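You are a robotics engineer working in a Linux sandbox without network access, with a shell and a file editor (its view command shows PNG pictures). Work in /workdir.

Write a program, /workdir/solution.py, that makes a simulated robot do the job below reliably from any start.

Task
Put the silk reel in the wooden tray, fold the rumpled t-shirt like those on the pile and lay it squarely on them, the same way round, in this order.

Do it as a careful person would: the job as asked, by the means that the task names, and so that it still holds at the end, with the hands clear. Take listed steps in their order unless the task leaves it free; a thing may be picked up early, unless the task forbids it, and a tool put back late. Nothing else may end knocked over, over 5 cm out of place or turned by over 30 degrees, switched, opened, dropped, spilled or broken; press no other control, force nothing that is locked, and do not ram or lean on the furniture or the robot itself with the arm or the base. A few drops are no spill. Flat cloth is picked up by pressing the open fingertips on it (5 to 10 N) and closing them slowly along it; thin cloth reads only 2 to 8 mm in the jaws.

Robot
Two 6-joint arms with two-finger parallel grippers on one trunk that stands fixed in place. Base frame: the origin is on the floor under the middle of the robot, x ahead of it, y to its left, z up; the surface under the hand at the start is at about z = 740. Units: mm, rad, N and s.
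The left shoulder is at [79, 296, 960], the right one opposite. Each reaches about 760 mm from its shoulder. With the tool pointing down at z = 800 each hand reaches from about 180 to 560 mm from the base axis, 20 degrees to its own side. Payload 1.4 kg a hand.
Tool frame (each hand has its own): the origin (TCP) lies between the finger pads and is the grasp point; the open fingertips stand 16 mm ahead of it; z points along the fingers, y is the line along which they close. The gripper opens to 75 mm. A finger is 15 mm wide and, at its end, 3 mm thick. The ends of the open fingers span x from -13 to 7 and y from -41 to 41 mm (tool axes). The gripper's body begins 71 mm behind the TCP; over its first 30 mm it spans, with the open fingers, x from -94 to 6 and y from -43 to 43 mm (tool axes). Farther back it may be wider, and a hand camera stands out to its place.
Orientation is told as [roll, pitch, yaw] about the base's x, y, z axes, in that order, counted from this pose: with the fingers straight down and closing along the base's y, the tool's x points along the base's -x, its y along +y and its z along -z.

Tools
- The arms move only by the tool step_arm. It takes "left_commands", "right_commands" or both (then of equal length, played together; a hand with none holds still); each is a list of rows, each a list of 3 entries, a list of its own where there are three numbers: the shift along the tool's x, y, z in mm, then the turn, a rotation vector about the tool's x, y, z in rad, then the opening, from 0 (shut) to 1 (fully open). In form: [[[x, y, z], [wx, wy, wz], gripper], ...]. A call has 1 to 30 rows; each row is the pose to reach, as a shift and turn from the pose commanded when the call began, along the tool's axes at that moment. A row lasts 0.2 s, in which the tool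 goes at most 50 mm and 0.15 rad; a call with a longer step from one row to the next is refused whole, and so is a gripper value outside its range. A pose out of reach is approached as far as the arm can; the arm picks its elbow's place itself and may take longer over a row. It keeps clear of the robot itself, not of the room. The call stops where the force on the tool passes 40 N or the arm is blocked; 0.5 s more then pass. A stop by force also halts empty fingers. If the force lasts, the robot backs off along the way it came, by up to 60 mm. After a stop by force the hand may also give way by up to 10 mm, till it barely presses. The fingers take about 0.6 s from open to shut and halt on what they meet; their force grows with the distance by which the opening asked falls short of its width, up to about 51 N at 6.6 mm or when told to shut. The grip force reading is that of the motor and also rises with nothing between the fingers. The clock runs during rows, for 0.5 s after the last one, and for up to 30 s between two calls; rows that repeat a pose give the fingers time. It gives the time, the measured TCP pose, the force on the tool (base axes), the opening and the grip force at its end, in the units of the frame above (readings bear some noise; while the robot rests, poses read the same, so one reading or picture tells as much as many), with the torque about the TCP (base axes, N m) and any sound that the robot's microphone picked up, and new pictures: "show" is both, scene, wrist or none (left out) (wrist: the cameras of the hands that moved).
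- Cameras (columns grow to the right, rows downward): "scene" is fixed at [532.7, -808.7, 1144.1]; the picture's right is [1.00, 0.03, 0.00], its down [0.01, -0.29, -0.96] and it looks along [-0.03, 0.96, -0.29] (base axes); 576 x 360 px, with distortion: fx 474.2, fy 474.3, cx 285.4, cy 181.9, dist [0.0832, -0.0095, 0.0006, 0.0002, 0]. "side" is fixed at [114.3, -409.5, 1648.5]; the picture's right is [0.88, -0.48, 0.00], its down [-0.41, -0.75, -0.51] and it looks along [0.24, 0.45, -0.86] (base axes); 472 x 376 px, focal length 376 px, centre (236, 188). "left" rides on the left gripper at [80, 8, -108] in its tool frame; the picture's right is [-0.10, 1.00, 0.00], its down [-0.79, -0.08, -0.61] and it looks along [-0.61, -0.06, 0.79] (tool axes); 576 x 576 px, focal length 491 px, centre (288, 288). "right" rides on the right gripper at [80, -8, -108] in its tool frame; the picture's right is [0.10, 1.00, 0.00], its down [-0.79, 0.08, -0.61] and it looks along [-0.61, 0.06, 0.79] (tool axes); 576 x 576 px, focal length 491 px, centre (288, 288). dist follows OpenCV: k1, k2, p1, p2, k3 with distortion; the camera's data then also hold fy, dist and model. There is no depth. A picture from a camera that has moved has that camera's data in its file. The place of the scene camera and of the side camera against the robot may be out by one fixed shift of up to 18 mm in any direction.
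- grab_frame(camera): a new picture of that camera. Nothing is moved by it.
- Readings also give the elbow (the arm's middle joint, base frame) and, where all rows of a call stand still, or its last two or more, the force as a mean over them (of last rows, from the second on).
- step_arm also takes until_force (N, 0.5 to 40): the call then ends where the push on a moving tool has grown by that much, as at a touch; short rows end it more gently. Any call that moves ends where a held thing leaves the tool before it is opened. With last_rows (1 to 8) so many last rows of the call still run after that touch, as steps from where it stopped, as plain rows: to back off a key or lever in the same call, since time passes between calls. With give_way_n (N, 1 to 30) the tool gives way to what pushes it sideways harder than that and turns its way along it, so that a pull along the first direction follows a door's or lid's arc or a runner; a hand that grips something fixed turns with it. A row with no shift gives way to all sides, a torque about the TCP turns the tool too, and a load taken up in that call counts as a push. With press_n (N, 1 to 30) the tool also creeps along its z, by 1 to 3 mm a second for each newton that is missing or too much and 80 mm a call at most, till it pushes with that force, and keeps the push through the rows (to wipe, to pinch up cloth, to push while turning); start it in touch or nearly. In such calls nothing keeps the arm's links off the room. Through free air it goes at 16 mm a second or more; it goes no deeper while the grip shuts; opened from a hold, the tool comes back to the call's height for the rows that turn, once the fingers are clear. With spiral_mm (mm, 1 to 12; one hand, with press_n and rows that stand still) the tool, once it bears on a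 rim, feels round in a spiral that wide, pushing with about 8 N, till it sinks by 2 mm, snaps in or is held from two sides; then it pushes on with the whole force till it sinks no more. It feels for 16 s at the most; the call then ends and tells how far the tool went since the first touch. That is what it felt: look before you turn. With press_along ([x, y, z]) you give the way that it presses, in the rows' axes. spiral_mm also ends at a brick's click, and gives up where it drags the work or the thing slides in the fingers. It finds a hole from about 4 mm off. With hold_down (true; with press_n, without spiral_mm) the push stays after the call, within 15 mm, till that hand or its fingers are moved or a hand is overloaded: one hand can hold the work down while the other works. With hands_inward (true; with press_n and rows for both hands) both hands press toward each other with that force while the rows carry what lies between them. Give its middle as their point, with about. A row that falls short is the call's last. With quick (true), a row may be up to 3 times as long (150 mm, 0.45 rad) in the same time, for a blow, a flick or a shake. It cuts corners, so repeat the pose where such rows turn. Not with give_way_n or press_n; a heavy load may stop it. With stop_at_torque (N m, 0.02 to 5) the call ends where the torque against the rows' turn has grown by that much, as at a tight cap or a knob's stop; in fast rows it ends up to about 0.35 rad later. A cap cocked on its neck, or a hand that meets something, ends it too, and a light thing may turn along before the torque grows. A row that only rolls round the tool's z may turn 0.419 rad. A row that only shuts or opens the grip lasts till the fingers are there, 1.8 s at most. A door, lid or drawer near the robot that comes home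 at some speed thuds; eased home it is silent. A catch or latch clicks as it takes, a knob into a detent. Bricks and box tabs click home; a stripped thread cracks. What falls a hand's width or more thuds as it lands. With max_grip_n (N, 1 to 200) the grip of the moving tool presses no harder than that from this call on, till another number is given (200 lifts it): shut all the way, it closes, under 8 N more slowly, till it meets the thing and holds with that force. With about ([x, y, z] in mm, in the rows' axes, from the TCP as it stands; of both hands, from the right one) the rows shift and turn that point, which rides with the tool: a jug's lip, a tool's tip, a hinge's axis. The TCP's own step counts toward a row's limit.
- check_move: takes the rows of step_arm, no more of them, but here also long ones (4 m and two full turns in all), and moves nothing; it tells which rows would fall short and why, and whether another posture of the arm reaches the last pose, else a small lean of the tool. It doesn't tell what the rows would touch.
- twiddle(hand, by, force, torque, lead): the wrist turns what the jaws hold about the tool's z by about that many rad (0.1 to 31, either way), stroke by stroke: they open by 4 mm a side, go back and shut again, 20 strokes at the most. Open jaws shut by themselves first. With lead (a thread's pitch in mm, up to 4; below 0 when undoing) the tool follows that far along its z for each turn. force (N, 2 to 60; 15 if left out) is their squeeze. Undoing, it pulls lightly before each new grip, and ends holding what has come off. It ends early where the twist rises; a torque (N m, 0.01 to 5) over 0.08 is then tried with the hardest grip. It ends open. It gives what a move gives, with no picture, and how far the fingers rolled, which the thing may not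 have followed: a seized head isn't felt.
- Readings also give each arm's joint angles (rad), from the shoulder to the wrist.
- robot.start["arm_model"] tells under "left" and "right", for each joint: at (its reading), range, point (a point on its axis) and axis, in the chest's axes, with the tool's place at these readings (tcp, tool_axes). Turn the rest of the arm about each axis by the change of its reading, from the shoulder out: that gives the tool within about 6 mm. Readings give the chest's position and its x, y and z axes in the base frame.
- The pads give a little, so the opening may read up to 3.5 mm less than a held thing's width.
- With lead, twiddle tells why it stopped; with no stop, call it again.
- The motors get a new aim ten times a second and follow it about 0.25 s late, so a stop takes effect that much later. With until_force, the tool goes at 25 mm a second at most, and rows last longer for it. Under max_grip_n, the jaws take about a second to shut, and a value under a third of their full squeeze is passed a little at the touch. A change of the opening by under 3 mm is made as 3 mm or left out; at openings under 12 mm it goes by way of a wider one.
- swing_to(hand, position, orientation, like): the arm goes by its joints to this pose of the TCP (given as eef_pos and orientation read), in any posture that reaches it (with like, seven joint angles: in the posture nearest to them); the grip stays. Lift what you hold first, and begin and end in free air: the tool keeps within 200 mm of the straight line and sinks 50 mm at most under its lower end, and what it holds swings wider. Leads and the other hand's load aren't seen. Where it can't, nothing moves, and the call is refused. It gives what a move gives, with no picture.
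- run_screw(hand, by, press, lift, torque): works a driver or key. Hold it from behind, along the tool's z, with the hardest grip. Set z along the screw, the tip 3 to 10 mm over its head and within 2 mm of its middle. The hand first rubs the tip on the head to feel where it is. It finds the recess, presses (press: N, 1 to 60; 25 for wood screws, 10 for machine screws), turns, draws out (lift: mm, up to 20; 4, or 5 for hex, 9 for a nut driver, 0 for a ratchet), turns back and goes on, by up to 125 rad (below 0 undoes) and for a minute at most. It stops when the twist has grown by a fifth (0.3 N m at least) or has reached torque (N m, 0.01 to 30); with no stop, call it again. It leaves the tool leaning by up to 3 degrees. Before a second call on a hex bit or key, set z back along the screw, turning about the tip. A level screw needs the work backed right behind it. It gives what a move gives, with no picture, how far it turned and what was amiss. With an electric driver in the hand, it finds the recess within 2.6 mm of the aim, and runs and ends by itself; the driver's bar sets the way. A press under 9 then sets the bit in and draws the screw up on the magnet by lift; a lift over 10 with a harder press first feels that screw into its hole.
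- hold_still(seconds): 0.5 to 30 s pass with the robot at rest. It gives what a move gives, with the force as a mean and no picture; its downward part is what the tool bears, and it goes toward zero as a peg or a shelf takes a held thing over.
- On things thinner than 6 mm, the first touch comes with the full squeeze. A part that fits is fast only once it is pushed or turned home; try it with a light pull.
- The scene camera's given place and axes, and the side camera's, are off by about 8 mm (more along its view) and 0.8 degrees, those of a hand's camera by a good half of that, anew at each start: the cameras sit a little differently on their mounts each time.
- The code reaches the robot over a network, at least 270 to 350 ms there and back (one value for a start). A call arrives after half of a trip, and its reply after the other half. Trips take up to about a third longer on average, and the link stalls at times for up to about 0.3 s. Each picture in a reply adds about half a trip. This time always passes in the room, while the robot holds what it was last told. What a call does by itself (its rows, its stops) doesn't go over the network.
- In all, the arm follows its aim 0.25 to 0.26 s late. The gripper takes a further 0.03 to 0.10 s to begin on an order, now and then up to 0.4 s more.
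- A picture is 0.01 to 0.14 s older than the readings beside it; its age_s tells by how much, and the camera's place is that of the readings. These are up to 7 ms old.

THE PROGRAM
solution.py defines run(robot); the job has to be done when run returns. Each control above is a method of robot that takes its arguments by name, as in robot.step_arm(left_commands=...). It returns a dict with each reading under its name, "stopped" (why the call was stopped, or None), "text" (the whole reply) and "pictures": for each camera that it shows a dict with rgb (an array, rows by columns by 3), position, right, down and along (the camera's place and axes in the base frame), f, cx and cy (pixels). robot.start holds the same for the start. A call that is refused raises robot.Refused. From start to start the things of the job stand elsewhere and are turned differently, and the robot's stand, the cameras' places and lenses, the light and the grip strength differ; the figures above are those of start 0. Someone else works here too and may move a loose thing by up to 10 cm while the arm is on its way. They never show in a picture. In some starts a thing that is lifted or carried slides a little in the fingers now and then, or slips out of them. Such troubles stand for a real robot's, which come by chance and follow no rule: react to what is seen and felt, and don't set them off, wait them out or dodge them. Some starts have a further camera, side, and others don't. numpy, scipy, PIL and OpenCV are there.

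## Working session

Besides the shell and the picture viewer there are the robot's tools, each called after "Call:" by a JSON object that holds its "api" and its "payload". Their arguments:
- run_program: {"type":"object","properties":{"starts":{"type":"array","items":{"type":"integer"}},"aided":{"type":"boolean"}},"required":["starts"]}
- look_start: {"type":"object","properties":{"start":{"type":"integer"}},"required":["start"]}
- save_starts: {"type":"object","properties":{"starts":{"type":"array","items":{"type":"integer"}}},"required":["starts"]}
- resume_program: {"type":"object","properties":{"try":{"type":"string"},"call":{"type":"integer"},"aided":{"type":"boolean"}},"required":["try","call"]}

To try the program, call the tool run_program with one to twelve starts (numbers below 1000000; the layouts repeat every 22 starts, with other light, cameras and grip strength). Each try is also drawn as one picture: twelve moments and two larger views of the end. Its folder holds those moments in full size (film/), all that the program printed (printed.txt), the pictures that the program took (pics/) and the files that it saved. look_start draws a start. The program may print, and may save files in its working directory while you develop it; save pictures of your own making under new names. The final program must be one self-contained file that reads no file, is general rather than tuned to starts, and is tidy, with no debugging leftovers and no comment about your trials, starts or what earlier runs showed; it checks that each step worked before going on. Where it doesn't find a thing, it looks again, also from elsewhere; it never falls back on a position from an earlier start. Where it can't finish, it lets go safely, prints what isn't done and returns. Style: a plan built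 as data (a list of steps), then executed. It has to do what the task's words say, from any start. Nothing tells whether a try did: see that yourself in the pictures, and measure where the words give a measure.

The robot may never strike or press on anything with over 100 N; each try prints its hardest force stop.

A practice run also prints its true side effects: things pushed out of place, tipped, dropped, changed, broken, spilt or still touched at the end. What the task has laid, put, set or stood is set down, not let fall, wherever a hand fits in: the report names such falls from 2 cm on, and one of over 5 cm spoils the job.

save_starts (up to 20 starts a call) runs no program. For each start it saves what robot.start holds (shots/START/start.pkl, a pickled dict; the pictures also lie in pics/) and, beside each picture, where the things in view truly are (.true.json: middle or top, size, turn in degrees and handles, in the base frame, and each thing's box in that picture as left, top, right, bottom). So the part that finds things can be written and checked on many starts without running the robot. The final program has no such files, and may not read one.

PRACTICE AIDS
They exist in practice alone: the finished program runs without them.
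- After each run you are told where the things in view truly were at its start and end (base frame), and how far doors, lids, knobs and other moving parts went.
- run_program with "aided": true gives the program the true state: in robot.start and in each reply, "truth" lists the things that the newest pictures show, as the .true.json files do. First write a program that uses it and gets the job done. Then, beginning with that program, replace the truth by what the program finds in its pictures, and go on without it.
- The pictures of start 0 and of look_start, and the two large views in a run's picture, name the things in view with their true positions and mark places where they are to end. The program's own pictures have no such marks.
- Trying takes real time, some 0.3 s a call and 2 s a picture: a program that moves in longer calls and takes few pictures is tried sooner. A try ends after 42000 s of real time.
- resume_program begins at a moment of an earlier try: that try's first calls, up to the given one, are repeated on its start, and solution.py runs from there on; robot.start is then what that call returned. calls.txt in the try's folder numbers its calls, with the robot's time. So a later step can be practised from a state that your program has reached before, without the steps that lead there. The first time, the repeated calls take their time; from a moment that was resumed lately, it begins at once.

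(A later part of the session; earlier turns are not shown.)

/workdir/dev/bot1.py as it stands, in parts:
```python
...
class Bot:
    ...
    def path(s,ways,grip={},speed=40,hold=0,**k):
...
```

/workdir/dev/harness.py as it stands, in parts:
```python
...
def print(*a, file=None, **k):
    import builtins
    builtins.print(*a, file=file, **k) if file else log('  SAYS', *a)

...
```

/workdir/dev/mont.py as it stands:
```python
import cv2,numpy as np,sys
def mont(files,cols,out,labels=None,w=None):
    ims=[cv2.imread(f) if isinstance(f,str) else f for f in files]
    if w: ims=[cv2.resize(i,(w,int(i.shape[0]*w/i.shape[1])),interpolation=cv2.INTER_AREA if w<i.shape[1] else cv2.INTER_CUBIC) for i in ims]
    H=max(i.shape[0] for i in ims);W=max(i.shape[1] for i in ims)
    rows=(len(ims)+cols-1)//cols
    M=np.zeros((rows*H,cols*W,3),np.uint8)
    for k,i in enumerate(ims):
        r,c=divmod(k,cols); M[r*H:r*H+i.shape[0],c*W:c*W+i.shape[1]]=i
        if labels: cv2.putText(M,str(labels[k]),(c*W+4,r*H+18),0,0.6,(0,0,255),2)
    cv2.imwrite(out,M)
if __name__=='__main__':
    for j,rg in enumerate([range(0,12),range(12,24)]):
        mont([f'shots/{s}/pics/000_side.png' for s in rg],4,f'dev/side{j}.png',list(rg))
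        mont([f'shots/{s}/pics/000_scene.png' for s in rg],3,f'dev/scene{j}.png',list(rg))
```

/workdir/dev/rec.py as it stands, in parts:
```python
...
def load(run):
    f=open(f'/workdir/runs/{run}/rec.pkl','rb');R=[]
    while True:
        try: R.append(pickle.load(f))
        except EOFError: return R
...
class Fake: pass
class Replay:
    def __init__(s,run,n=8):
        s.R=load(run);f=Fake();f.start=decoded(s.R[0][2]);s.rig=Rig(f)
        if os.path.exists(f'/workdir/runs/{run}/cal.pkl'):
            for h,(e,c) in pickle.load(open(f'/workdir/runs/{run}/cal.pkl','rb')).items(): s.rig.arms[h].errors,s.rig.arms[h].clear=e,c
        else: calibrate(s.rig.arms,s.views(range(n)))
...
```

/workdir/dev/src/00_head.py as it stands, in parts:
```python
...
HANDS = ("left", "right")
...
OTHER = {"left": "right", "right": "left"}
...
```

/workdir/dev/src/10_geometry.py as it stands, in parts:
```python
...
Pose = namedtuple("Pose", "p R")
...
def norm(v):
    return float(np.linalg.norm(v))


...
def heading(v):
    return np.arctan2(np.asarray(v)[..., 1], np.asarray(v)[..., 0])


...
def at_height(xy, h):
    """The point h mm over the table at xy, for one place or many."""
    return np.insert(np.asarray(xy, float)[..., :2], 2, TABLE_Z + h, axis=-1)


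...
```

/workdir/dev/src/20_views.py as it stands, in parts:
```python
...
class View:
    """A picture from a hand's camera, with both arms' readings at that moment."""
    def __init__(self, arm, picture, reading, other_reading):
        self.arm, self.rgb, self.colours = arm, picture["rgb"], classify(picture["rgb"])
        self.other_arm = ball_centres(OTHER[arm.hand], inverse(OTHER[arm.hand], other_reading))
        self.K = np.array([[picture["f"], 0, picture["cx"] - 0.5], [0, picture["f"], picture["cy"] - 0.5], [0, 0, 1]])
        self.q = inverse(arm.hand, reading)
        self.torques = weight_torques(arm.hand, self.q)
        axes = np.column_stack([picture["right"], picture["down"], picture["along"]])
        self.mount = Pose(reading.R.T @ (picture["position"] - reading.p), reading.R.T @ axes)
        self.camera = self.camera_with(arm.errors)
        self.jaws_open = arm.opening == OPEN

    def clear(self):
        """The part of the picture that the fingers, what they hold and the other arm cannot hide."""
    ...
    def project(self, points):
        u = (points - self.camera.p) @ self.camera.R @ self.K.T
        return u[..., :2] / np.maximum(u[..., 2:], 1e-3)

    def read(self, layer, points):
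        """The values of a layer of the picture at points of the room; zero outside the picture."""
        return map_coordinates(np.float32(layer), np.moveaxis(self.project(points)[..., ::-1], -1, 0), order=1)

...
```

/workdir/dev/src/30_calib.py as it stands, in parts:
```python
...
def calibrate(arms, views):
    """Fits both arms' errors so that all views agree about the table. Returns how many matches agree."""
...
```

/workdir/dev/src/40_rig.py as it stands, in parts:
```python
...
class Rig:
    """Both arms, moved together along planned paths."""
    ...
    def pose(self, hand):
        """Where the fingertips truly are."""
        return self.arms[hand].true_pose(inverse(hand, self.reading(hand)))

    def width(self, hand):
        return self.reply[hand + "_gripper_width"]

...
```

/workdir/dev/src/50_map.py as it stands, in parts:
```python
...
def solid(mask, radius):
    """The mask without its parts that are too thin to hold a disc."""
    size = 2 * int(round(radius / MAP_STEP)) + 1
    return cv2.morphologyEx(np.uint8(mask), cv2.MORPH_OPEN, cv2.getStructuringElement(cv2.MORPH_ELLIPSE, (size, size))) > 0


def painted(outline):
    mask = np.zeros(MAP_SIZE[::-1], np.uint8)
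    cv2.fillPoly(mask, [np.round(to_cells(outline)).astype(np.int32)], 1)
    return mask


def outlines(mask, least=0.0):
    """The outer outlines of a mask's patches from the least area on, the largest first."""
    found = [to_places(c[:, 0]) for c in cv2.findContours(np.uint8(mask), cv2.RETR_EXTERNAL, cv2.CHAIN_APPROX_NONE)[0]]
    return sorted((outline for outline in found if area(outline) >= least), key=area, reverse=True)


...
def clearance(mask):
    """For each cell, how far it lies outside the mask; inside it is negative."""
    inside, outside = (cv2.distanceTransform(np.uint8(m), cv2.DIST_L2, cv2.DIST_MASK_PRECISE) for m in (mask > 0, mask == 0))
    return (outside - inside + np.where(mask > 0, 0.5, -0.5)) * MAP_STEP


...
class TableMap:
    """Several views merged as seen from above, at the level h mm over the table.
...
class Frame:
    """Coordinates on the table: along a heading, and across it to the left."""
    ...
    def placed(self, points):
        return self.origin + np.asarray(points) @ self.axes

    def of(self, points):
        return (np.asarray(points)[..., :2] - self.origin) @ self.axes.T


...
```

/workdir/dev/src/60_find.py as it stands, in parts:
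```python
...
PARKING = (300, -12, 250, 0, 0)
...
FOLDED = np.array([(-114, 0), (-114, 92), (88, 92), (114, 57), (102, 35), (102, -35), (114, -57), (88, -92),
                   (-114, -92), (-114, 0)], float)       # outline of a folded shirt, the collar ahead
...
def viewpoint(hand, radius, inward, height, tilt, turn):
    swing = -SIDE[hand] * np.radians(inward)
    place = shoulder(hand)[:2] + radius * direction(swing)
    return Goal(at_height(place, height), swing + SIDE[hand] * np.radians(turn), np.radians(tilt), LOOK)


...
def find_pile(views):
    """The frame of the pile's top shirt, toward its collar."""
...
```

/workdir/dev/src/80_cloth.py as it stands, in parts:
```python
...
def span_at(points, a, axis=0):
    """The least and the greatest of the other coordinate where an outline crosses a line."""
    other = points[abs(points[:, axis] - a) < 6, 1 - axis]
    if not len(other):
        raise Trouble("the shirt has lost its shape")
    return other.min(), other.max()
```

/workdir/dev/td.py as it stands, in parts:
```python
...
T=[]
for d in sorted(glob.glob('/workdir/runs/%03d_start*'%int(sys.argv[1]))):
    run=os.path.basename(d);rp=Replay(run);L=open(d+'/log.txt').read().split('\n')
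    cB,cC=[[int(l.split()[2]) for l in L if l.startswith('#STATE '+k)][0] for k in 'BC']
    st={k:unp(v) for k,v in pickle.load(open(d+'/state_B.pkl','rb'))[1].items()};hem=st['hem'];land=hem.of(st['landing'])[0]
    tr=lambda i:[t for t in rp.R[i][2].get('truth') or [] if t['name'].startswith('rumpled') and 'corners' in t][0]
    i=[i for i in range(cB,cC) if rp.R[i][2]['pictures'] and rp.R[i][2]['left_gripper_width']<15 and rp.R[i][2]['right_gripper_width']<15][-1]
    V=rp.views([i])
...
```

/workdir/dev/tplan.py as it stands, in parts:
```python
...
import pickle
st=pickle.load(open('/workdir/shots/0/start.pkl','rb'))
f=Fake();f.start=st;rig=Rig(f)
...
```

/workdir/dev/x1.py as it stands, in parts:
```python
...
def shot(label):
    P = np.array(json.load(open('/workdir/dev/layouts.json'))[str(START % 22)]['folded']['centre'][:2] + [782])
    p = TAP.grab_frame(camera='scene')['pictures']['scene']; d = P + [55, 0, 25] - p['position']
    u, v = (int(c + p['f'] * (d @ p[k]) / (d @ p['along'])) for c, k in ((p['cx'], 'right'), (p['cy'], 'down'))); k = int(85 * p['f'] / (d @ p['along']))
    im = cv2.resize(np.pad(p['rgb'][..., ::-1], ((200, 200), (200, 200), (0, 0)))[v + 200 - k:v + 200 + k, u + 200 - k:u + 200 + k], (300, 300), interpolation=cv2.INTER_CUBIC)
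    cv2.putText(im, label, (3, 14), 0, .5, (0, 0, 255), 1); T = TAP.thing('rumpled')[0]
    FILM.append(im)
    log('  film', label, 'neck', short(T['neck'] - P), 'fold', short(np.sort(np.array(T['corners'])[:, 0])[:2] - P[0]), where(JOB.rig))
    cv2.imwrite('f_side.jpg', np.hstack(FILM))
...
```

```bash
cd /workdir/runs/106_start1009; ls; ls pics | grep png | tr '\n' ' '; echo; grep -v check_move calls.txt | sed -n '95,135p' | cut -c1-170
```

```text
calls.txt
film
film.png
pics
printed.txt
solution.py
000_left.png 000_right.png 000_scene.png 000_side.png 004_left.png 004_right.png 006_left.png 006_right.png 009_left.png 009_right.png 011_left.png 011_right.png 014_left.png 014_right.png 016_left.png 016_right.png 019_left.png 019_right.png 021_left.png 021_right.png 024_left.png 024_right.png 027_left.png 027_right.png 029_left.png 029_right.png 032_left.png 032_right.png 034_left.png 034_right.png 043_left.png 043_right.png 054_left.png 054_right.png 057_left.png 057_right.png 059_left.png 059_right.png 068_left.png 068_right.png 079_left.png 079_right.png 082_left.png 082_right.png 084_left.png 084_right.png 087_left.png 087_right.png 089_left.png 089_right.png 092_left.png 092_right.png 094_left.png 094_right.png 097_left.png 097_right.png 120_left.png 120_right.png 122_left.png 122_right.png 125_left.png 125_right.png 142_left.png 142_right.png 145_left.png 145_right.png 147_left.png 147_right.png 161_left.png 161_right.png 169_left.png 169_right.png 171_left.png 171_right.png 173_left.png 173_right.png 176_left.png 176_right.png 178_left.png 178_right.png 215_left.png 215_right.png 217_left.png 217_right.png 219_left.png 219_right.png 222_left.png 222_right.png 224_left.png 224_right.png 226_left.png 226_right.png 228_left.png 228_right.png 230_left.png 230_right.png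 232_left.png 232_right.png 235_left.png 235_right.png 237_left.png 237_right.png 239_left.png 239_right.png 241_left.png 241_right.png 243_left.png 243_right.png 245_left.png 245_right.png 247_left.png 247_right.png 250_left.png 250_right.png 252_left.png 252_right.png 254_left.png 254_right.png 256_left.png 256_right.png 258_left.png 258_right.png 260_left.png 260_right.png 262_left.png 262_right.png 265_left.png 265_right.png 267_left.png 267_right.png 269_left.png 269_right.png 271_left.png 271_right.png 273_left.png 273_right.png 275_left.png 275_right.png 277_left.png 277_right.png 280_left.png 280_right.png 282_left.png 282_right.png 284_left.png 284_right.png 286_left.png 286_right.png 288_left.png 288_right.png 290_left.png 290_right.png 292_left.png 292_right.png 295_left.png 295_right.png 297_left.png 297_right.png 299_left.png 299_right.png 301_left.png 301_right.png 303_left.png 303_right.png 305_left.png 305_right.png 307_left.png 307_right.png 309_left.png 309_right.png 312_left.png 312_right.png 314_left.png 314_right.png 316_left.png 316_right.png 318_left.png 318_right.png 320_left.png 320_right.png 322_left.png 322_right.png 324_left.png 324_right.png 326_left.png 326_right.png 328_left.png 328_right.png 
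164 322.0 s swing_to
166 323.9 s step_arm
168 328.0 s step_arm
170 333.1 s step_arm
172 337.1 s step_arm
173 339.7 s step_arm
175 342.7 s step_arm
176 343.9 s step_arm
178 346.4 s step_arm
180 350.5 s step_arm
182 353.6 s step_arm
184 357.4 s step_arm
186 360.4 s step_arm
188 364.5 s step_arm
190 367.1 s step_arm
192 370.7 s step_arm
194 373.7 s step_arm
196 377.9 s step_arm
198 380.8 s step_arm
200 383.8 s step_arm
202 386.4 s step_arm
204 389.9 s step_arm
206 392.5 s step_arm
208 396.0 s step_arm
210 399.1 s step_arm
212 403.2 s step_arm
214 406.1 s step_arm
216 409.0 s step_arm
218 411.5 s step_arm
220 415.2 s step_arm
222 417.7 s step_arm
224 421.3 s step_arm
226 424.5 s step_arm
228 428.6 s step_arm
230 431.6 s step_arm
232 434.5 s step_arm
234 437.1 s step_arm
236 440.0 s step_arm
238 443.1 s step_arm
240 447.1 s step_arm
242 449.7 s step_arm
```

View /workdir/runs/106_start1009/film.png

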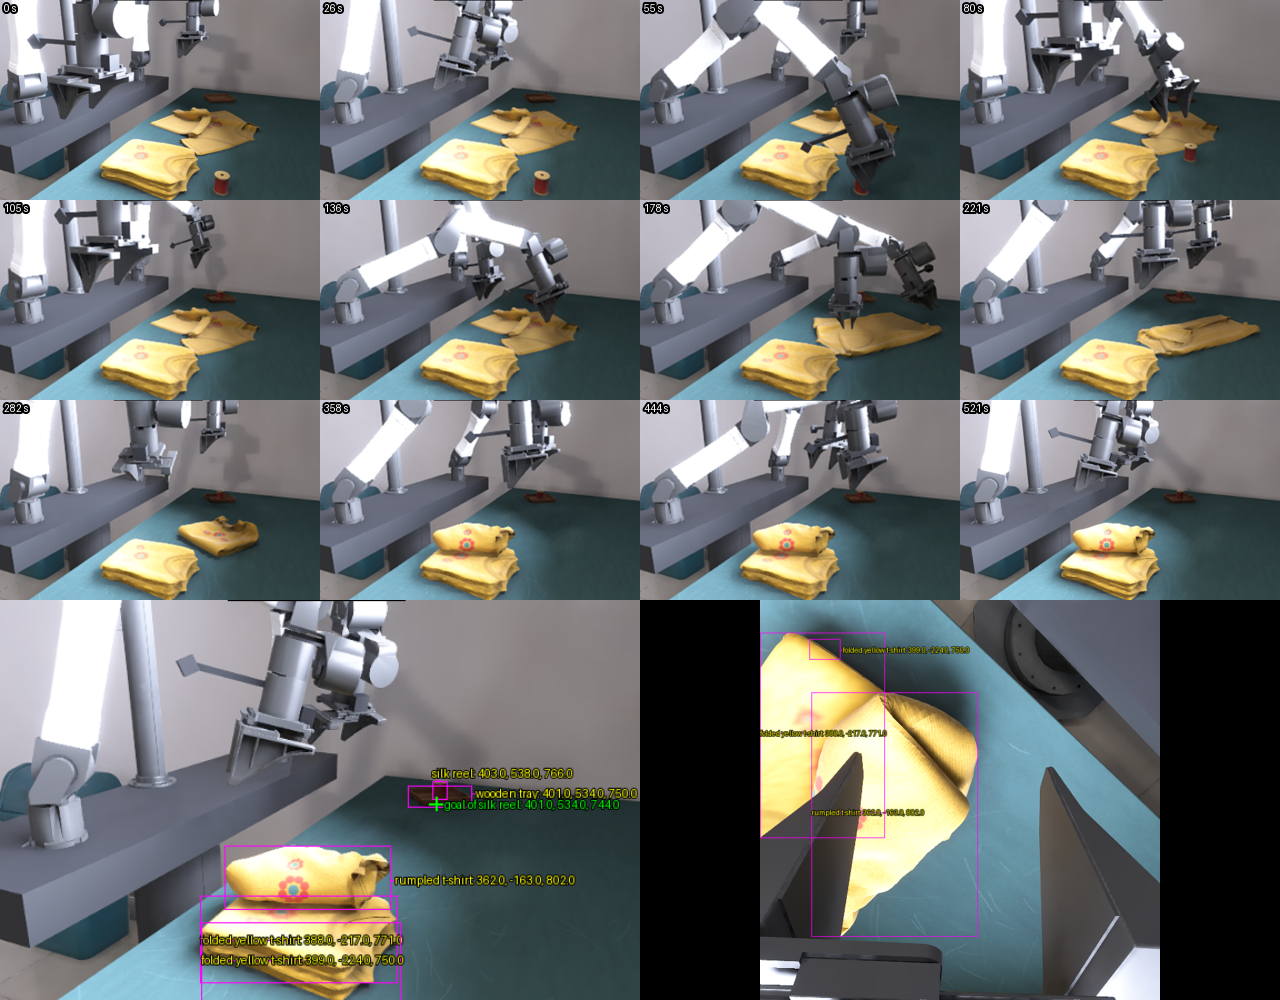

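```bash
cd /workdir/dev; for s in 1009 1011 1025; do echo $s $(awk '{print $1":"$2 substr($4,1,2)}' /workdir/runs/106_start$s/calls.txt | grep -v ch | awk -F: '$2+0>255 && $2+0<345'); done; cat > un.py <<'EOF'
# offline views of unaided tries
from rec import *
import json,re
ST=pickle.load(open('/workdir/shots/0/start.pkl','rb'))
class Shots:
    def __init__(s,d):
        f=Fake();f.start=ST;s.rig=Rig(f);s.d=d;s.mount={v.arm.hand:v.mount for v in s.rig.views()}
        s.ids=sorted(int(os.path.basename(p)[:3]) for p in glob.glob(d+'/pics/*_left.png'))
        if os.path.exists(d+'/cal.pkl'):
            for h,(e,c) in pickle.load(open(d+'/cal.pkl','rb')).items(): s.rig.arms[h].errors,s.rig.arms[h].clear=e,c
        else:
            calibrate(s.rig.arms,s.views(s.ids[:9]));pickle.dump({h:(a.errors,a.clear) for h,a in s.rig.arms.items()},open(d+'/cal.pkl','wb'))
    def reading(s,i,h):
        p={k:np.array(v) for k,v in json.load(open('%s/pics/%03d_%s.json'%(s.d,i,h))).items()}
        R=Rotation.from_matrix(np.column_stack([p['right'],p['down'],p['along']])@s.mount[h].R.T).as_matrix();return p,Pose(p['position']-R@s.mount[h].p,R)
    def views(s,ids,hands=HANDS):
        V=[]
        for i in ids:
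            for h in hands:
                p,r=s.reading(i,h);p['rgb']=cv2.imread('%s/pics/%03d_%s.png'%(s.d,i,h))[...,::-1].copy();V.append(View(s.rig.arms[h],p,r,s.reading(i,OTHER[h])[1]))
        return V
def upright(views, F, a0, a1, u0, u1, h, k=1.0):
    A_, U = np.meshgrid(np.arange(a1, a0, -1 / k), np.arange(u1, u0, -1 / k), indexing='ij'); P = at_height(F.placed(np.dstack([A_, U])), h)
    acc, W = 0, 1e-20
    for v in views:
        px = v.project(P).astype('f4'); d = np.linalg.norm(P - v.camera.p, axis=2)
        w = cv2.remap(cv2.distanceTransform(v.clear(), cv2.DIST_L2, 3).clip(0, 25) / 25, px, None, 1) * ((v.camera.p[2] - P[..., 2]) / d) ** 8 * (300 / d) ** 2
        w = w ** 4; acc = acc + cv2.remap(v.rgb, px, None, 1) * w[..., None]; W = W + w
    return np.ascontiguousarray((acc / W[..., None]).astype('u1')[..., ::-1])
def stages(S):
    Z={i:[S.reading(i,h)[1].p for h in HANDS] for i in S.ids}
    low=[i for i in S.ids[9:] if max(Z[i][0][2],Z[i][1][2])<865]
    parked=lambda i:norm(Z[i][0]-viewpoint('left',*PARKING).p)<40
    after=[i for i in S.ids if i>low[0] and parked(i)]
    p0=after[0];dp=[i for i in low if i>p0][0]
    return dict(low=low,c=[i for i in S.ids if max(j for j in low if j<p0)<i<p0],pile=[i for i in after if i<dp][-2:],pinch=dp,d=[i for i in after if i>dp][:2],e=[i for i in after if i>dp][:4][-2:])
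if __name__=='__main__':
    C,E=[],[];LAY=json.load(open('layouts.json'))
    for d in sorted(glob.glob('/workdir/runs/%03d_start*'%int(sys.argv[1])),key=lambda d:int(d.split('start')[1])):
        n=int(d.split('start')[1]);S=Shots(d)
        try: st=stages(S)
        except IndexError: print(n,'incomplete');continue
        pile=find_pile(S.views(st['pile'],['right'])).frame
        V=S.views(st['c']);o=outlines(solid(TableMap(V,14).cloth&(clearance(painted(pile.placed(FOLDED)))>22),4),15000)[0]
        r=[S.reading(st['pinch'],h)[1].p for h in HANDS];F=Frame(o.mean(0),heading(r[0]-r[1])-np.pi/2)
        C.append(upright(V,F,-150,150,-130,130,18));V=S.views(st['e'],['right']);im=upright(V,pile,-150,150,-130,130,62)
        cv2.polylines(im,[np.int32([130,150]-FOLDED[:,::-1])],True,(255,0,0),1);E.append(im)
        P=pile.of(outlines(solid(TableMap(V,62).cloth,4),15000)[0]);print(n,n%22,'extent',P.min(0).round(),P.max(0).round(),st if len(sys.argv)>2 else '')
        for im in (C[-1],E[-1]): cv2.putText(im,str(n),(2,14),0,.5,(0,0,255),2)
    for T,f in ((C,'t.png'),(E,'u.png')): T+=[0*T[0]]*(-len(T)%6);cv2.imwrite(f,np.vstack([np.hstack(T[i:i+6]) for i in range(0,len(T),6)]))
EOF
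time python3 un.py 106
```

```text
1009 129:255.2st 131:259.3st 133:264.8st 134:266.9st 136:269.8st 138:274.1st 140:277.1st 142:282.2st 144:285.3st 146:290.0st 148:292.3st 150:294.1st 151:296.2st 152:305.1st 153:306.7sw 154:308.3sw 156:310.3st 157:312.4st 158:314.5st 159:315.6sw 160:316.7sw 162:319.7st 163:320.9sw 164:322.0sw 166:323.9st 168:328.0st 170:333.1st 172:337.1st 173:339.7st 175:342.7st 176:343.9st
1011 143:257.9st 147:266.3st 149:272.0st 151:274.9st 153:279.8st 155:281.9st 157:283.6st 158:285.8st 159:293.6st 161:296.6st 162:297.8st 166:301.0st 168:303.7st 170:306.2st 172:307.7st 173:309.8st 174:313.1st 176:315.6st 179:320.0st 181:324.6st 183:328.2st 184:330.4st 186:333.0st 188:335.6st 189:337.5st 191:339.8st 192:340.8st 194:342.9st
1025 132:260.1st 134:262.4st 136:264.1st 137:266.1st 138:275.1st 140:278.1st 143:283.9st 145:289.9st 147:293.8st 148:295.2st 150:297.8st 152:300.4st 153:301.6st 155:304.0st 156:305.0st 158:307.4st 160:312.4st 162:315.4st 164:321.0st 166:323.2st 168:325.6st 170:327.1st 172:329.3st 174:331.7st 176:333.5st 178:338.7st 180:341.6st
1000 10 extent [-115.  -98.] [99. 97.] 
1002 12 extent [-116. -101.] [108. 103.] 
1004 14 extent [-112. -105.] [118. 104.] 
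1006 16 extent [-122. -102.] [108. 112.] 
1009 19 extent [ -62. -104.] [86. 43.] 
1011 21 extent [-86. -71.] [100. 122.] 
1012 0 extent [-117.  -96.] [107. 100.] 
1015 3 extent [-120.  -99.] [106.  99.] 
1016 4 extent [-115. -102.] [99. 99.] 
1018 6 extent [-117. -105.] [114.  98.] 
1020 8 extent [-113. -101.] [109. 102.] 
1025 13 extent [-106.  -95.] [105. 104.] 
real	0m47.490s
user	0m55.501s
sys	0m0.781s
```

View /workdir/dev/t.png

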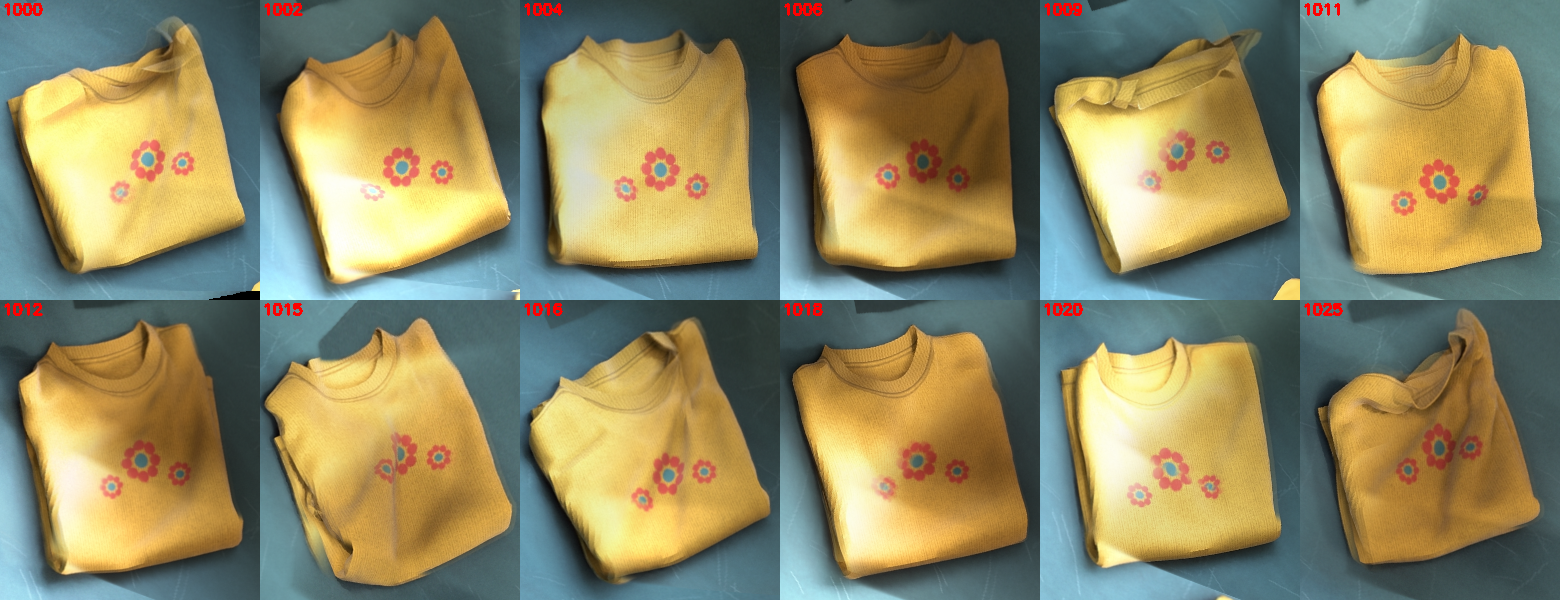

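View /workdir/dev/u.png

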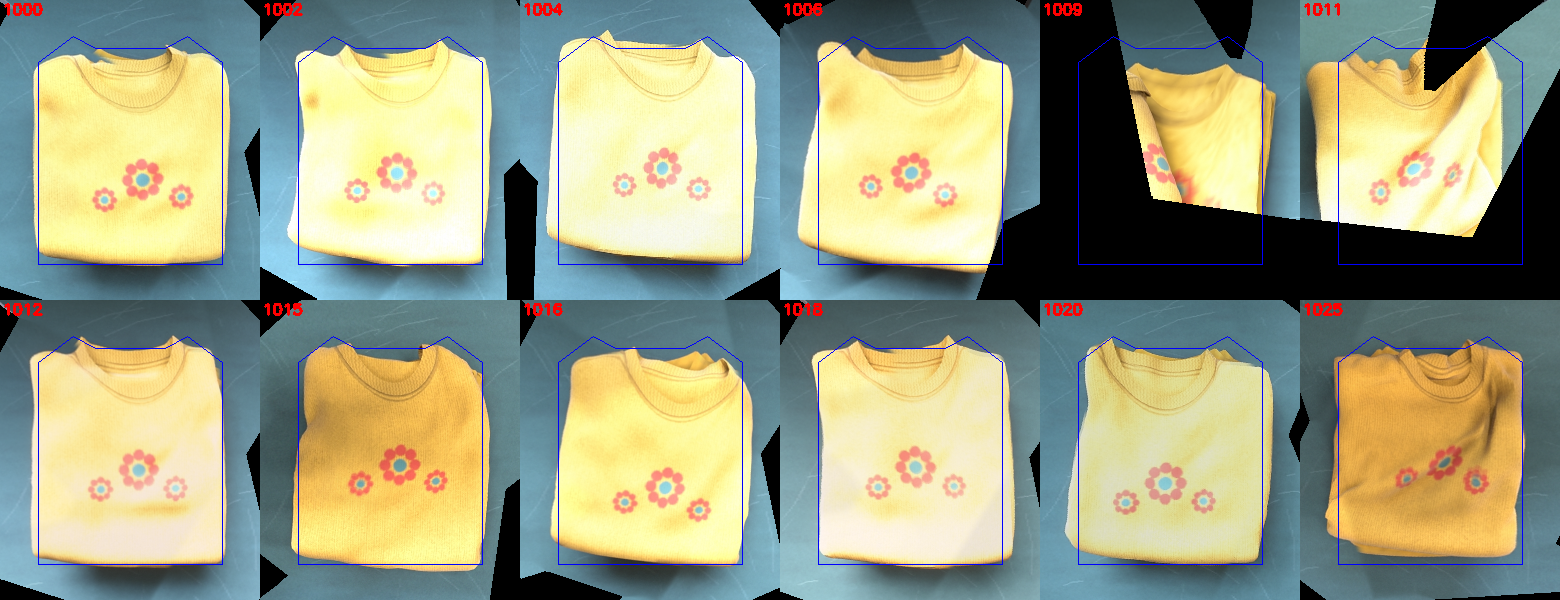

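```bash
cd /workdir/dev; cat > cf.py <<'EOF'
from rec import *
import re
def unp(x): return Frame(*x[1:]) if isinstance(x,tuple) and x[0]=='F' else x
rows=[]
for d in sorted(sum([glob.glob('/workdir/runs/%03d_start*'%int(a)) for a in sys.argv[1:]],[])):
    run=os.path.basename(d);rp=Replay(run);L=open(d+'/log.txt').read().split('\n')
    cB,cC=[[int(l.split()[2]) for l in L if l.startswith('#STATE '+k)][0] for k in 'BC']
    st={k:unp(v) for k,v in pickle.load(open(d+'/state_B.pkl','rb'))[1].items()};hem=st['hem'];land=hem.of(st['landing'])[0]
    tr=lambda i:[t for t in rp.R[i][2].get('truth') or [] if t['name'].startswith('rumpled') and 'corners' in t][0]
    J=[j for j in range(cB,cC) if rp.R[j][2].get('left_gripper_width',99)<15 and rp.R[j][2]['right_gripper_width']<15]
    rp.views([J[0]]);A={h:rp.rig.pose(h) for h in HANDS};rp.views([J[-1]]);B={h:rp.rig.pose(h) for h in HANDS};w=[rp.rig.width(h) for h in HANDS]
    M=np.array([[*hem.along,0],[*hem.across,0],[0,0,1]]);n0=hem.of(tr(cB)['neck']);P=hem.of(st['shirt']);nk=span_at(P,0,1)[1]
    t=tr(cC);s=''
    for h in HANDS:
        v=M@B[h].R@A[h].R.T@M[0];s+=' %s pin %3.0f,%4.0f yaw %4.0f up %3.0f z %2.0f'%(h[0],hem.of(A[h].p)[0]-nk,hem.of(A[h].p)[1],np.degrees(heading(v)),np.degrees(np.arcsin(v[2])),B[h].p[2]-740)
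    rows.append((t['neck'][2]+t['top_z'],'%s/%s ang %4.0f'%(run[:3],run[-3:],np.degrees(hem.angle))+s+' gap %3.0f>%3.0f w %.1f %.1f | neck a %3.0f z %2.0f top %2.0f'%(norm(A['left'].p-A['right'].p),norm(B['left'].p-B['right'].p),*w,hem.of(t['neck'])[0]-n0[0]+nk-np.mean([hem.of(B[h].p)[0] for h in HANDS]),t['neck'][2]-740,t['top_z']-740)))
for r in sorted(rows): print(r[1])
EOF
python3 cf.py 97 104 105
```

```text
104/253 ang -124 l pin -16, -72 yaw   99 up  12 z 28 r pin -15,  71 yaw  -89 up   9 z 25 gap 144>121 w 3.0 2.7 | neck a -70 z  2 top 35
104/259 ang -125 l pin -19, -65 yaw  105 up   9 z 26 r pin -13,  69 yaw  -84 up   9 z 29 gap 134>124 w 4.0 4.3 | neck a -62 z  2 top 35
097/236 ang -136 l pin -17, -74 yaw  102 up  15 z 27 r pin -17,  66 yaw  -86 up  13 z 27 gap 140>123 w 2.5 3.1 | neck a -48 z  2 top 36
104/255 ang -134 l pin -22, -80 yaw   98 up  20 z 29 r pin -13,  72 yaw  -83 up  15 z 28 gap 152>129 w 3.1 2.9 | neck a -57 z  2 top 36
105/261 ang -123 l pin -24, -77 yaw  106 up  18 z 28 r pin -13,  66 yaw  -91 up   7 z 25 gap 144>114 w 2.9 3.2 | neck a -68 z  5 top 33
097/220 ang -125 l pin -21, -81 yaw  102 up   7 z 26 r pin -12,  76 yaw  -92 up  10 z 27 gap 157>136 w 3.8 3.8 | neck a -53 z  2 top 37
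104/242 ang -124 l pin -18, -77 yaw  100 up  -0 z 26 r pin -13,  71 yaw  -92 up  12 z 28 gap 148>123 w 3.1 4.3 | neck a -77 z  2 top 37
097/222 ang -124 l pin -20, -68 yaw   98 up   3 z 26 r pin -16,  64 yaw  -87 up  15 z 30 gap 132>110 w 3.0 3.3 | neck a -73 z  2 top 38
097/233 ang -135 l pin -23, -83 yaw  101 up  22 z 28 r pin  -9,  75 yaw  -86 up   9 z 26 gap 158>134 w 4.1 3.6 | neck a -70 z  2 top 38
105/257 ang -124 l pin -22, -74 yaw  102 up   9 z 28 r pin -20,  64 yaw  -95 up   7 z 23 gap 138>119 w 3.0 3.0 | neck a -93 z  2 top 38
105/273 ang -125 l pin -26, -82 yaw   97 up   1 z 26 r pin -17,  70 yaw  -88 up  11 z 23 gap 153>129 w 3.6 3.0 | neck a -60 z  4 top 36
105/284 ang -136 l pin -17, -73 yaw  100 up   5 z 28 r pin -15,  72 yaw  -81 up  22 z 31 gap 145>131 w 4.2 2.9 | neck a -45 z  2 top 38
097/221 ang -132 l pin -21, -73 yaw   99 up  11 z 25 r pin -22,  62 yaw  -92 up  15 z 26 gap 136>110 w 2.9 3.6 | neck a -73 z  2 top 39
097/234 ang -135 l pin -19, -80 yaw   96 up   5 z 25 r pin -16,  82 yaw  -82 up  17 z 26 gap 161>146 w 3.5 3.5 | neck a -54 z  2 top 39
097/239 ang -123 l pin -14, -71 yaw  102 up  12 z 26 r pin -14,  66 yaw  -95 up   6 z 27 gap 137>113 w 2.3 3.9 | neck a -79 z  2 top 39
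104/262 ang -137 l pin -21, -74 yaw   99 up  12 z 25 r pin -17,  74 yaw  -85 up  18 z 29 gap 148>131 w 4.2 4.0 | neck a -76 z  2 top 39
104/263 ang -137 l pin -18, -70 yaw  102 up  19 z 25 r pin -19,  70 yaw  -86 up  15 z 29 gap 140>131 w 2.9 4.3 | neck a -50 z  2 top 39
105/282 ang -124 l pin -22, -70 yaw  103 up  15 z 29 r pin -15,  63 yaw  -84 up   0 z 26 gap 134>115 w 4.5 3.4 | neck a -88 z  2 top 39
097/238 ang -124 l pin -26, -76 yaw  107 up  23 z 32 r pin -15,  65 yaw  -87 up   5 z 25 gap 142>122 w 4.2 3.7 | neck a -60 z  2 top 40
104/252 ang -135 l pin -14, -67 yaw   96 up   7 z 26 r pin -12,  65 yaw  -83 up  20 z 30 gap 133>111 w 2.6 3.8 | neck a -74 z  2 top 40
104/261 ang -124 l pin -16, -73 yaw  100 up   8 z 28 r pin -13,  68 yaw  -92 up   9 z 24 gap 141>123 w 2.5 3.6 | neck a -88 z  2 top 40
105/265 ang -134 l pin -22, -77 yaw   98 up  24 z 28 r pin -21,  62 yaw  -84 up  18 z 27 gap 139>117 w 3.3 3.0 | neck a -67 z  6 top 36
104/251 ang -136 l pin -17, -82 yaw   97 up   4 z 27 r pin -16,  71 yaw  -88 up  19 z 30 gap 153>135 w 3.1 3.1 | neck a -62 z  2 top 42
105/277 ang -134 l pin -23, -71 yaw   75 up  19 z 26 r pin -18,  65 yaw  -87 up  23 z 27 gap 137>117 w 2.9 3.0 | neck a -67 z  3 top 41
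097/223 ang -125 l pin -18, -76 yaw  103 up  12 z 27 r pin -16,  70 yaw  -93 up   4 z 26 gap 146>130 w 2.5 4.0 | neck a -73 z  2 top 43
105/266 ang -124 l pin -19, -67 yaw   96 up  -3 z 26 r pin -18,  76 yaw  -94 up  10 z 25 gap 143>131 w 3.3 4.0 | neck a -43 z 10 top 37
105/281 ang -125 l pin -15, -75 yaw  106 up  12 z 28 r pin -17,  63 yaw  -90 up   4 z 26 gap 137>119 w 3.2 3.8 | neck a -64 z  2 top 45
097/237 ang -124 l pin -26, -78 yaw  105 up  16 z 28 r pin -14,  70 yaw  -92 up   4 z 25 gap 149>133 w 3.7 3.6 | neck a -96 z  2 top 46
104/247 ang -137 l pin -15, -75 yaw  102 up  11 z 28 r pin   9,  69 yaw  -86 up  14 z 27 gap 146>126 w 3.6 4.4 | neck a -94 z  5 top 44
097/228 ang -125 l pin -16, -66 yaw  101 up  13 z 26 r pin -15,  60 yaw  -93 up  24 z 26 gap 126>101 w 3.7 3.1 | neck a -58 z  2 top 52
097/241 ang -149 l pin -22, -75 yaw  101 up  13 z 29 r pin -11,  70 yaw  -91 up  16 z 29 gap 145>121 w 2.4 3.6 | neck a -89 z  2 top 52
105/285 ang -139 l pin -18, -68 yaw  104 up  22 z 25 r pin -18,  64 yaw  -90 up  18 z 25 gap 132>120 w 3.8 4.3 | neck a -71 z 14 top 45
104/257 ang -122 l pin -33, -81 yaw   82 up  32 z 30 r pin -18,  72 yaw  -95 up   9 z 27 gap 153>133 w 3.0 4.4 | neck a -32 z 33 top 46
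105/249 ang -123 l pin -25, -72 yaw   96 up  -4 z 25 r pin -19,  72 yaw  -91 up  15 z 28 gap 144>125 w 3.5 4.6 | neck a -44 z 25 top 60
104/249 ang -124 l pin -25, -79 yaw   99 up  -1 z 26 r pin -14,  67 yaw  -88 up  13 z 26 gap 147>130 w 3.5 4.0 | neck a -26 z 34 top 57
105/264 ang -123 l pin -24, -79 yaw  103 up  17 z 27 r pin -15,  76 yaw  -89 up  12 z 26 gap 155>131 w 4.0 3.6 | neck a -10 z 34 top 59
```

```bash
cd /workdir/runs; for d in $(ls -d 0[5-9]*_* 10[0-3]_*); do [ -f $d/log.txt ] && echo "${d:0:3} $(head -1 $d/log.txt | cut -c1-170)"; done | uniq | awk 'NF>1' | tail -60; grep -n "twist" /workdir/dev/old/src[1-8]/82_fold.py | grep -i "1\.[0-9]* \* twist\|TWIST" | cut -c1-220 | awk -F: '!s[$3]++' | head -12
```

```text
066 D.update(inset=28,opening=64)
066 D.update(inset=28,opening=64)
066 D.update(inset=28,opening=64)
066 D.update(inset=28,opening=64)
067 066_start0 B TRIES=1 
068 066_start3 B TRIES=1 
069 066_start13 B TRIES=1 
070 066_start2 B TRIES=1 
071 066_start0 B TRIES=1;C.update(back=6) 
072 066_start3 B TRIES=1;C.update(back=6) 
073 066_start13 B TRIES=1;C.update(back=6) 
074 066_start0 B TRIES=1;C.update(back=6,lag=97,lean=0.5) 
075 066_start13 B TRIES=1;C.update(back=10,lag=97,lean=0.5) 
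076 066_start0 B TRIES=1 
077 066_start3 B TRIES=1 
078 066_start13 B TRIES=1 
079 066_start0 B TRIES=1 
080 066_start3 B TRIES=1 
081 066_start0 B TRIES=1;C.update(when=(0,0,0,0.1,1),end=34) 
082 066_start3 B TRIES=1;C.update(when=(0,0,0,0.1,1),end=34) 
083 D.update(apart=18)
083 D.update(apart=18)
083 D.update(apart=18)
083 D.update(apart=18)
083 D.update(apart=18)
085 D.update(length=152, end=20, apart=28)
085 D.update(inset=32, opening=70, slack=12, ridge=24, gap=54, apart=22)
085 D.update(length=152, end=20, apart=28)
085 D.update(inset=32, opening=70, slack=12, ridge=24, gap=54, apart=22)
087 085_start55 C SPLIT=5 
088 X.update(slack=-2)
088 X.update(slack=-2)
088 X.update(slack=-2)
088 X.update(slack=-2)
088 X.update(slack=-2)
089 SNAPS.add('A')
090 088_start202 D exam('0'); pat(-88, 8); exam('pat'); stroke(-40, 14); exam('s1'); stroke(10, 12); exam('s2') 
091 088_start202 D iron(-45, 13); exam('1'); iron(10, 12); exam('2'); iron(50, 10); exam('3'); iron(-80, 11); exam('4') 
092 088_start202 D tug(-60, 9); exam('1'); tug(-10, 9); exam('2'); tug(35, 8, da=8); exam('3'); tug(-80, 8, da=-8); exam('4') 
093 086_start87 D exam("D") 
094 086_start109 D exam("D") 
095 088_start218 D exam("D") 
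096 088_start214 D exam("D") 
097 TUGS = ((-60, 0), (-10, 4), (30, 22), (-80, -8))
097 TUGS = ((25, 22), (-10, 0), (-50, 0), (-80, -8))
097 BEFORE = 'drag(0, 22); exam("drag")'
097 TUGS = ((-60, 0), (-10, 4), (30, 22), (-80, -8))
097 BEFORE = 'drag(0, 22); exam("drag")'
097 BEFORE = 'drag(-10, 36); exam("drag")'
097 TUGS = ((25, 22), (-10, 0), (-50, 0), (-80, -8))
097 TUGS = ((-60, 0), (-10, 4), (30, 22), (-80, -8))
097 BEFORE = 'drag(-10, 36); exam("drag")'
097 BEFORE = 'drag(0, 22); exam("drag")'
097 BEFORE = 'drag(-10, 36); exam("drag")'
098 097_start239 D shot("end"); release() 
099 097_start239 D nudge(dh=6, tilt=(0.5, 1.0)); shot("tilted"); release(tilt=(0.4, 0.7)) 
100 097_start239 D nudge(-28); shot("back"); nudge(28); shot("forth"); release() 
101 097_start239 D nudge(-6, 10, 30); shot("up"); nudge(6, 0, -30); shot("down"); release() 
102 097_start239 D nudge(-3, 0, 25); nudge(15, 0, 0); shot("over"); nudge(-22, 0, -33); shot("down"); release() 
103 097_start239 D nudge(-3, 0, 25); nudge(15, 0, 0); shot("over"); nudge(-10, 0, -27); shot("down"); release(back=24) 
/workdir/dev/old/src5/82_fold.py:18:C = dict(back=18, inset=12, opening=36, force=8, gap=24, sweep=42, outward=12, lag=19, less=81, high=165, aside=0, twist=1.65, inward=10,
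/workdir/dev/old/src5/82_fold.py:162:    def hold(a, h, turn, aside=0.0, twist=0.0):
/workdir/dev/old/src5/82_fold.py:166:            place = at_height(hem.at(a + ahead, u + aside + SIDE[hand] * C["inward"] * min(twist + 0.4, 1)), h + higher)
/workdir/dev/old/src5/82_fold.py:167:            station[hand] = Goal(place, yaws[hand] + SIDE[hand] * twist * C["twist"], 0.1, (0.7, 0.7, 0.15, 0.4, 1.0))
/workdir/dev/old/src5/82_fold.py:178:    rig.move(*(hold(far + (end - far) * share, h, 0.3 + 0.7 * share, aside * min(0.3 + share, 1), twist)
/workdir/dev/old/src5/82_fold.py:179:               for share, h, twist in C["arc"]), speed=100)
/workdir/dev/old/src7/82_fold.py:22:# Folding a side in: share of the way, height as a share of the flap. Folding in half: share of the way, height, twist.
/workdir/dev/old/src7/82_fold.py:173:    def hold(a, h, turned_over, aside=0.0, twist=0.0):
/workdir/dev/old/src7/82_fold.py:177:            place = at_height(hem.at(a + ahead, u + aside + SIDE[hand] * 10 * min(twist + 0.4, 1)), h + higher)
/workdir/dev/old/src7/82_fold.py:178:            station[hand] = Goal(place, yaws[hand] + SIDE[hand] * 1.65 * twist, 0.1, (0.7, 0.7, 0.15, 0.4, 1.0))
/workdir/dev/old/src7/82_fold.py:189:               for share, h, twist in HALF_ARC), speed=100)
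```

```bash
cd /workdir/dev; for s in 1009 1025 1000; do echo $s $(awk '{print $1":"$2 substr($4,1,2)}' /workdir/runs/106_start$s/calls.txt | grep -v ch | sed 's/st$//; s/\.[0-9]//' | awk -F: '$2+0>150 && $2+0<270'); done; grep STATE /workdir/runs/105_start264/log.txt /workdir/runs/105_start249/log.txt | grep " [BC] "; sed -n '/STATE A/,/STATE C/p' /workdir/runs/105_start264/log.txt | grep -o "^#[0-9]* step_arm real [0-9]* t [0-9]*" | awk '{printf "%s:%s(%s) ",$1,$6,$4}'; python3 un.py 106 v | grep -E "^10(09|25|00)"
```

```text
1009 86:153 88:158 89:162 91:168 92:175 94:177 96:182 98:187 100:192 102:195 104:196 105:198 106:206 108:209 110:213 111:214 113:217 115:220 117:224 119:229 121:232 123:234 124:236 125:248 127:250 129:255 131:259 133:264 134:266 136:269
1025 81:151 84:158 86:161 88:162 89:164 90:171 92:173 94:178 95:179 97:182 99:185 103:192 105:197 107:199 109:201 110:203 111:219 113:222 115:226 117:230 119:235 120:237 122:240 124:243 126:246 128:251 130:254 132:260 134:262 136:264 137:266
1000 83:151 85:153 87:155 88:157 89:163 91:165 93:170 94:171 96:174 98:177 103:185 104:190 107:196 108:200 110:202 112:204 113:206 114:218 116:221 118:225 120:229 122:234 123:235 125:237 127:241 129:244 131:248 133:251 135:255 137:257 139:259 140:261 141:266 143:269
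/workdir/runs/105_start264/log.txt:#STATE B 128
/workdir/runs/105_start264/log.txt:#STATE C 153
/workdir/runs/105_start249/log.txt:#STATE B 127
/workdir/runs/105_start249/log.txt:#STATE C 151
#110:198(3) #111:202(3) #113:204(3) #115:206(11) #116:208(24) #117:215(87) #119:217(22) #121:221(39) #122:223(19) #124:225(12) #126:228(2) #128:232(2) #130:237(3) #132:239(2) #134:241(8) #135:243(28) #136:250(99) #138:253(28) #140:257(63) #142:261(101) #144:266(128) #145:267(49) #147:270(66) #149:273(13) #153:281(4) 1000 10 extent [-115.  -98.] [99. 97.] {'low': [74, 103, 133, 146, 163], 'c': [154, 156], 'pile': [159, 161], 'pinch': 163, 'd': [189, 191], 'e': [221, 223]}
1009 19 extent [ -62. -104.] [86. 43.] {'low': [97, 125, 147, 161, 178], 'c': [169, 171], 'pile': [173, 176], 'pinch': 178, 'd': [215, 217], 'e': [226, 243]}
1025 13 extent [-106.  -95.] [105. 104.] {'low': [73, 106, 131, 145, 162], 'c': [153, 155], 'pile': [157, 160], 'pinch': 162, 'd': [193, 195], 'e': [212, 215]}
```

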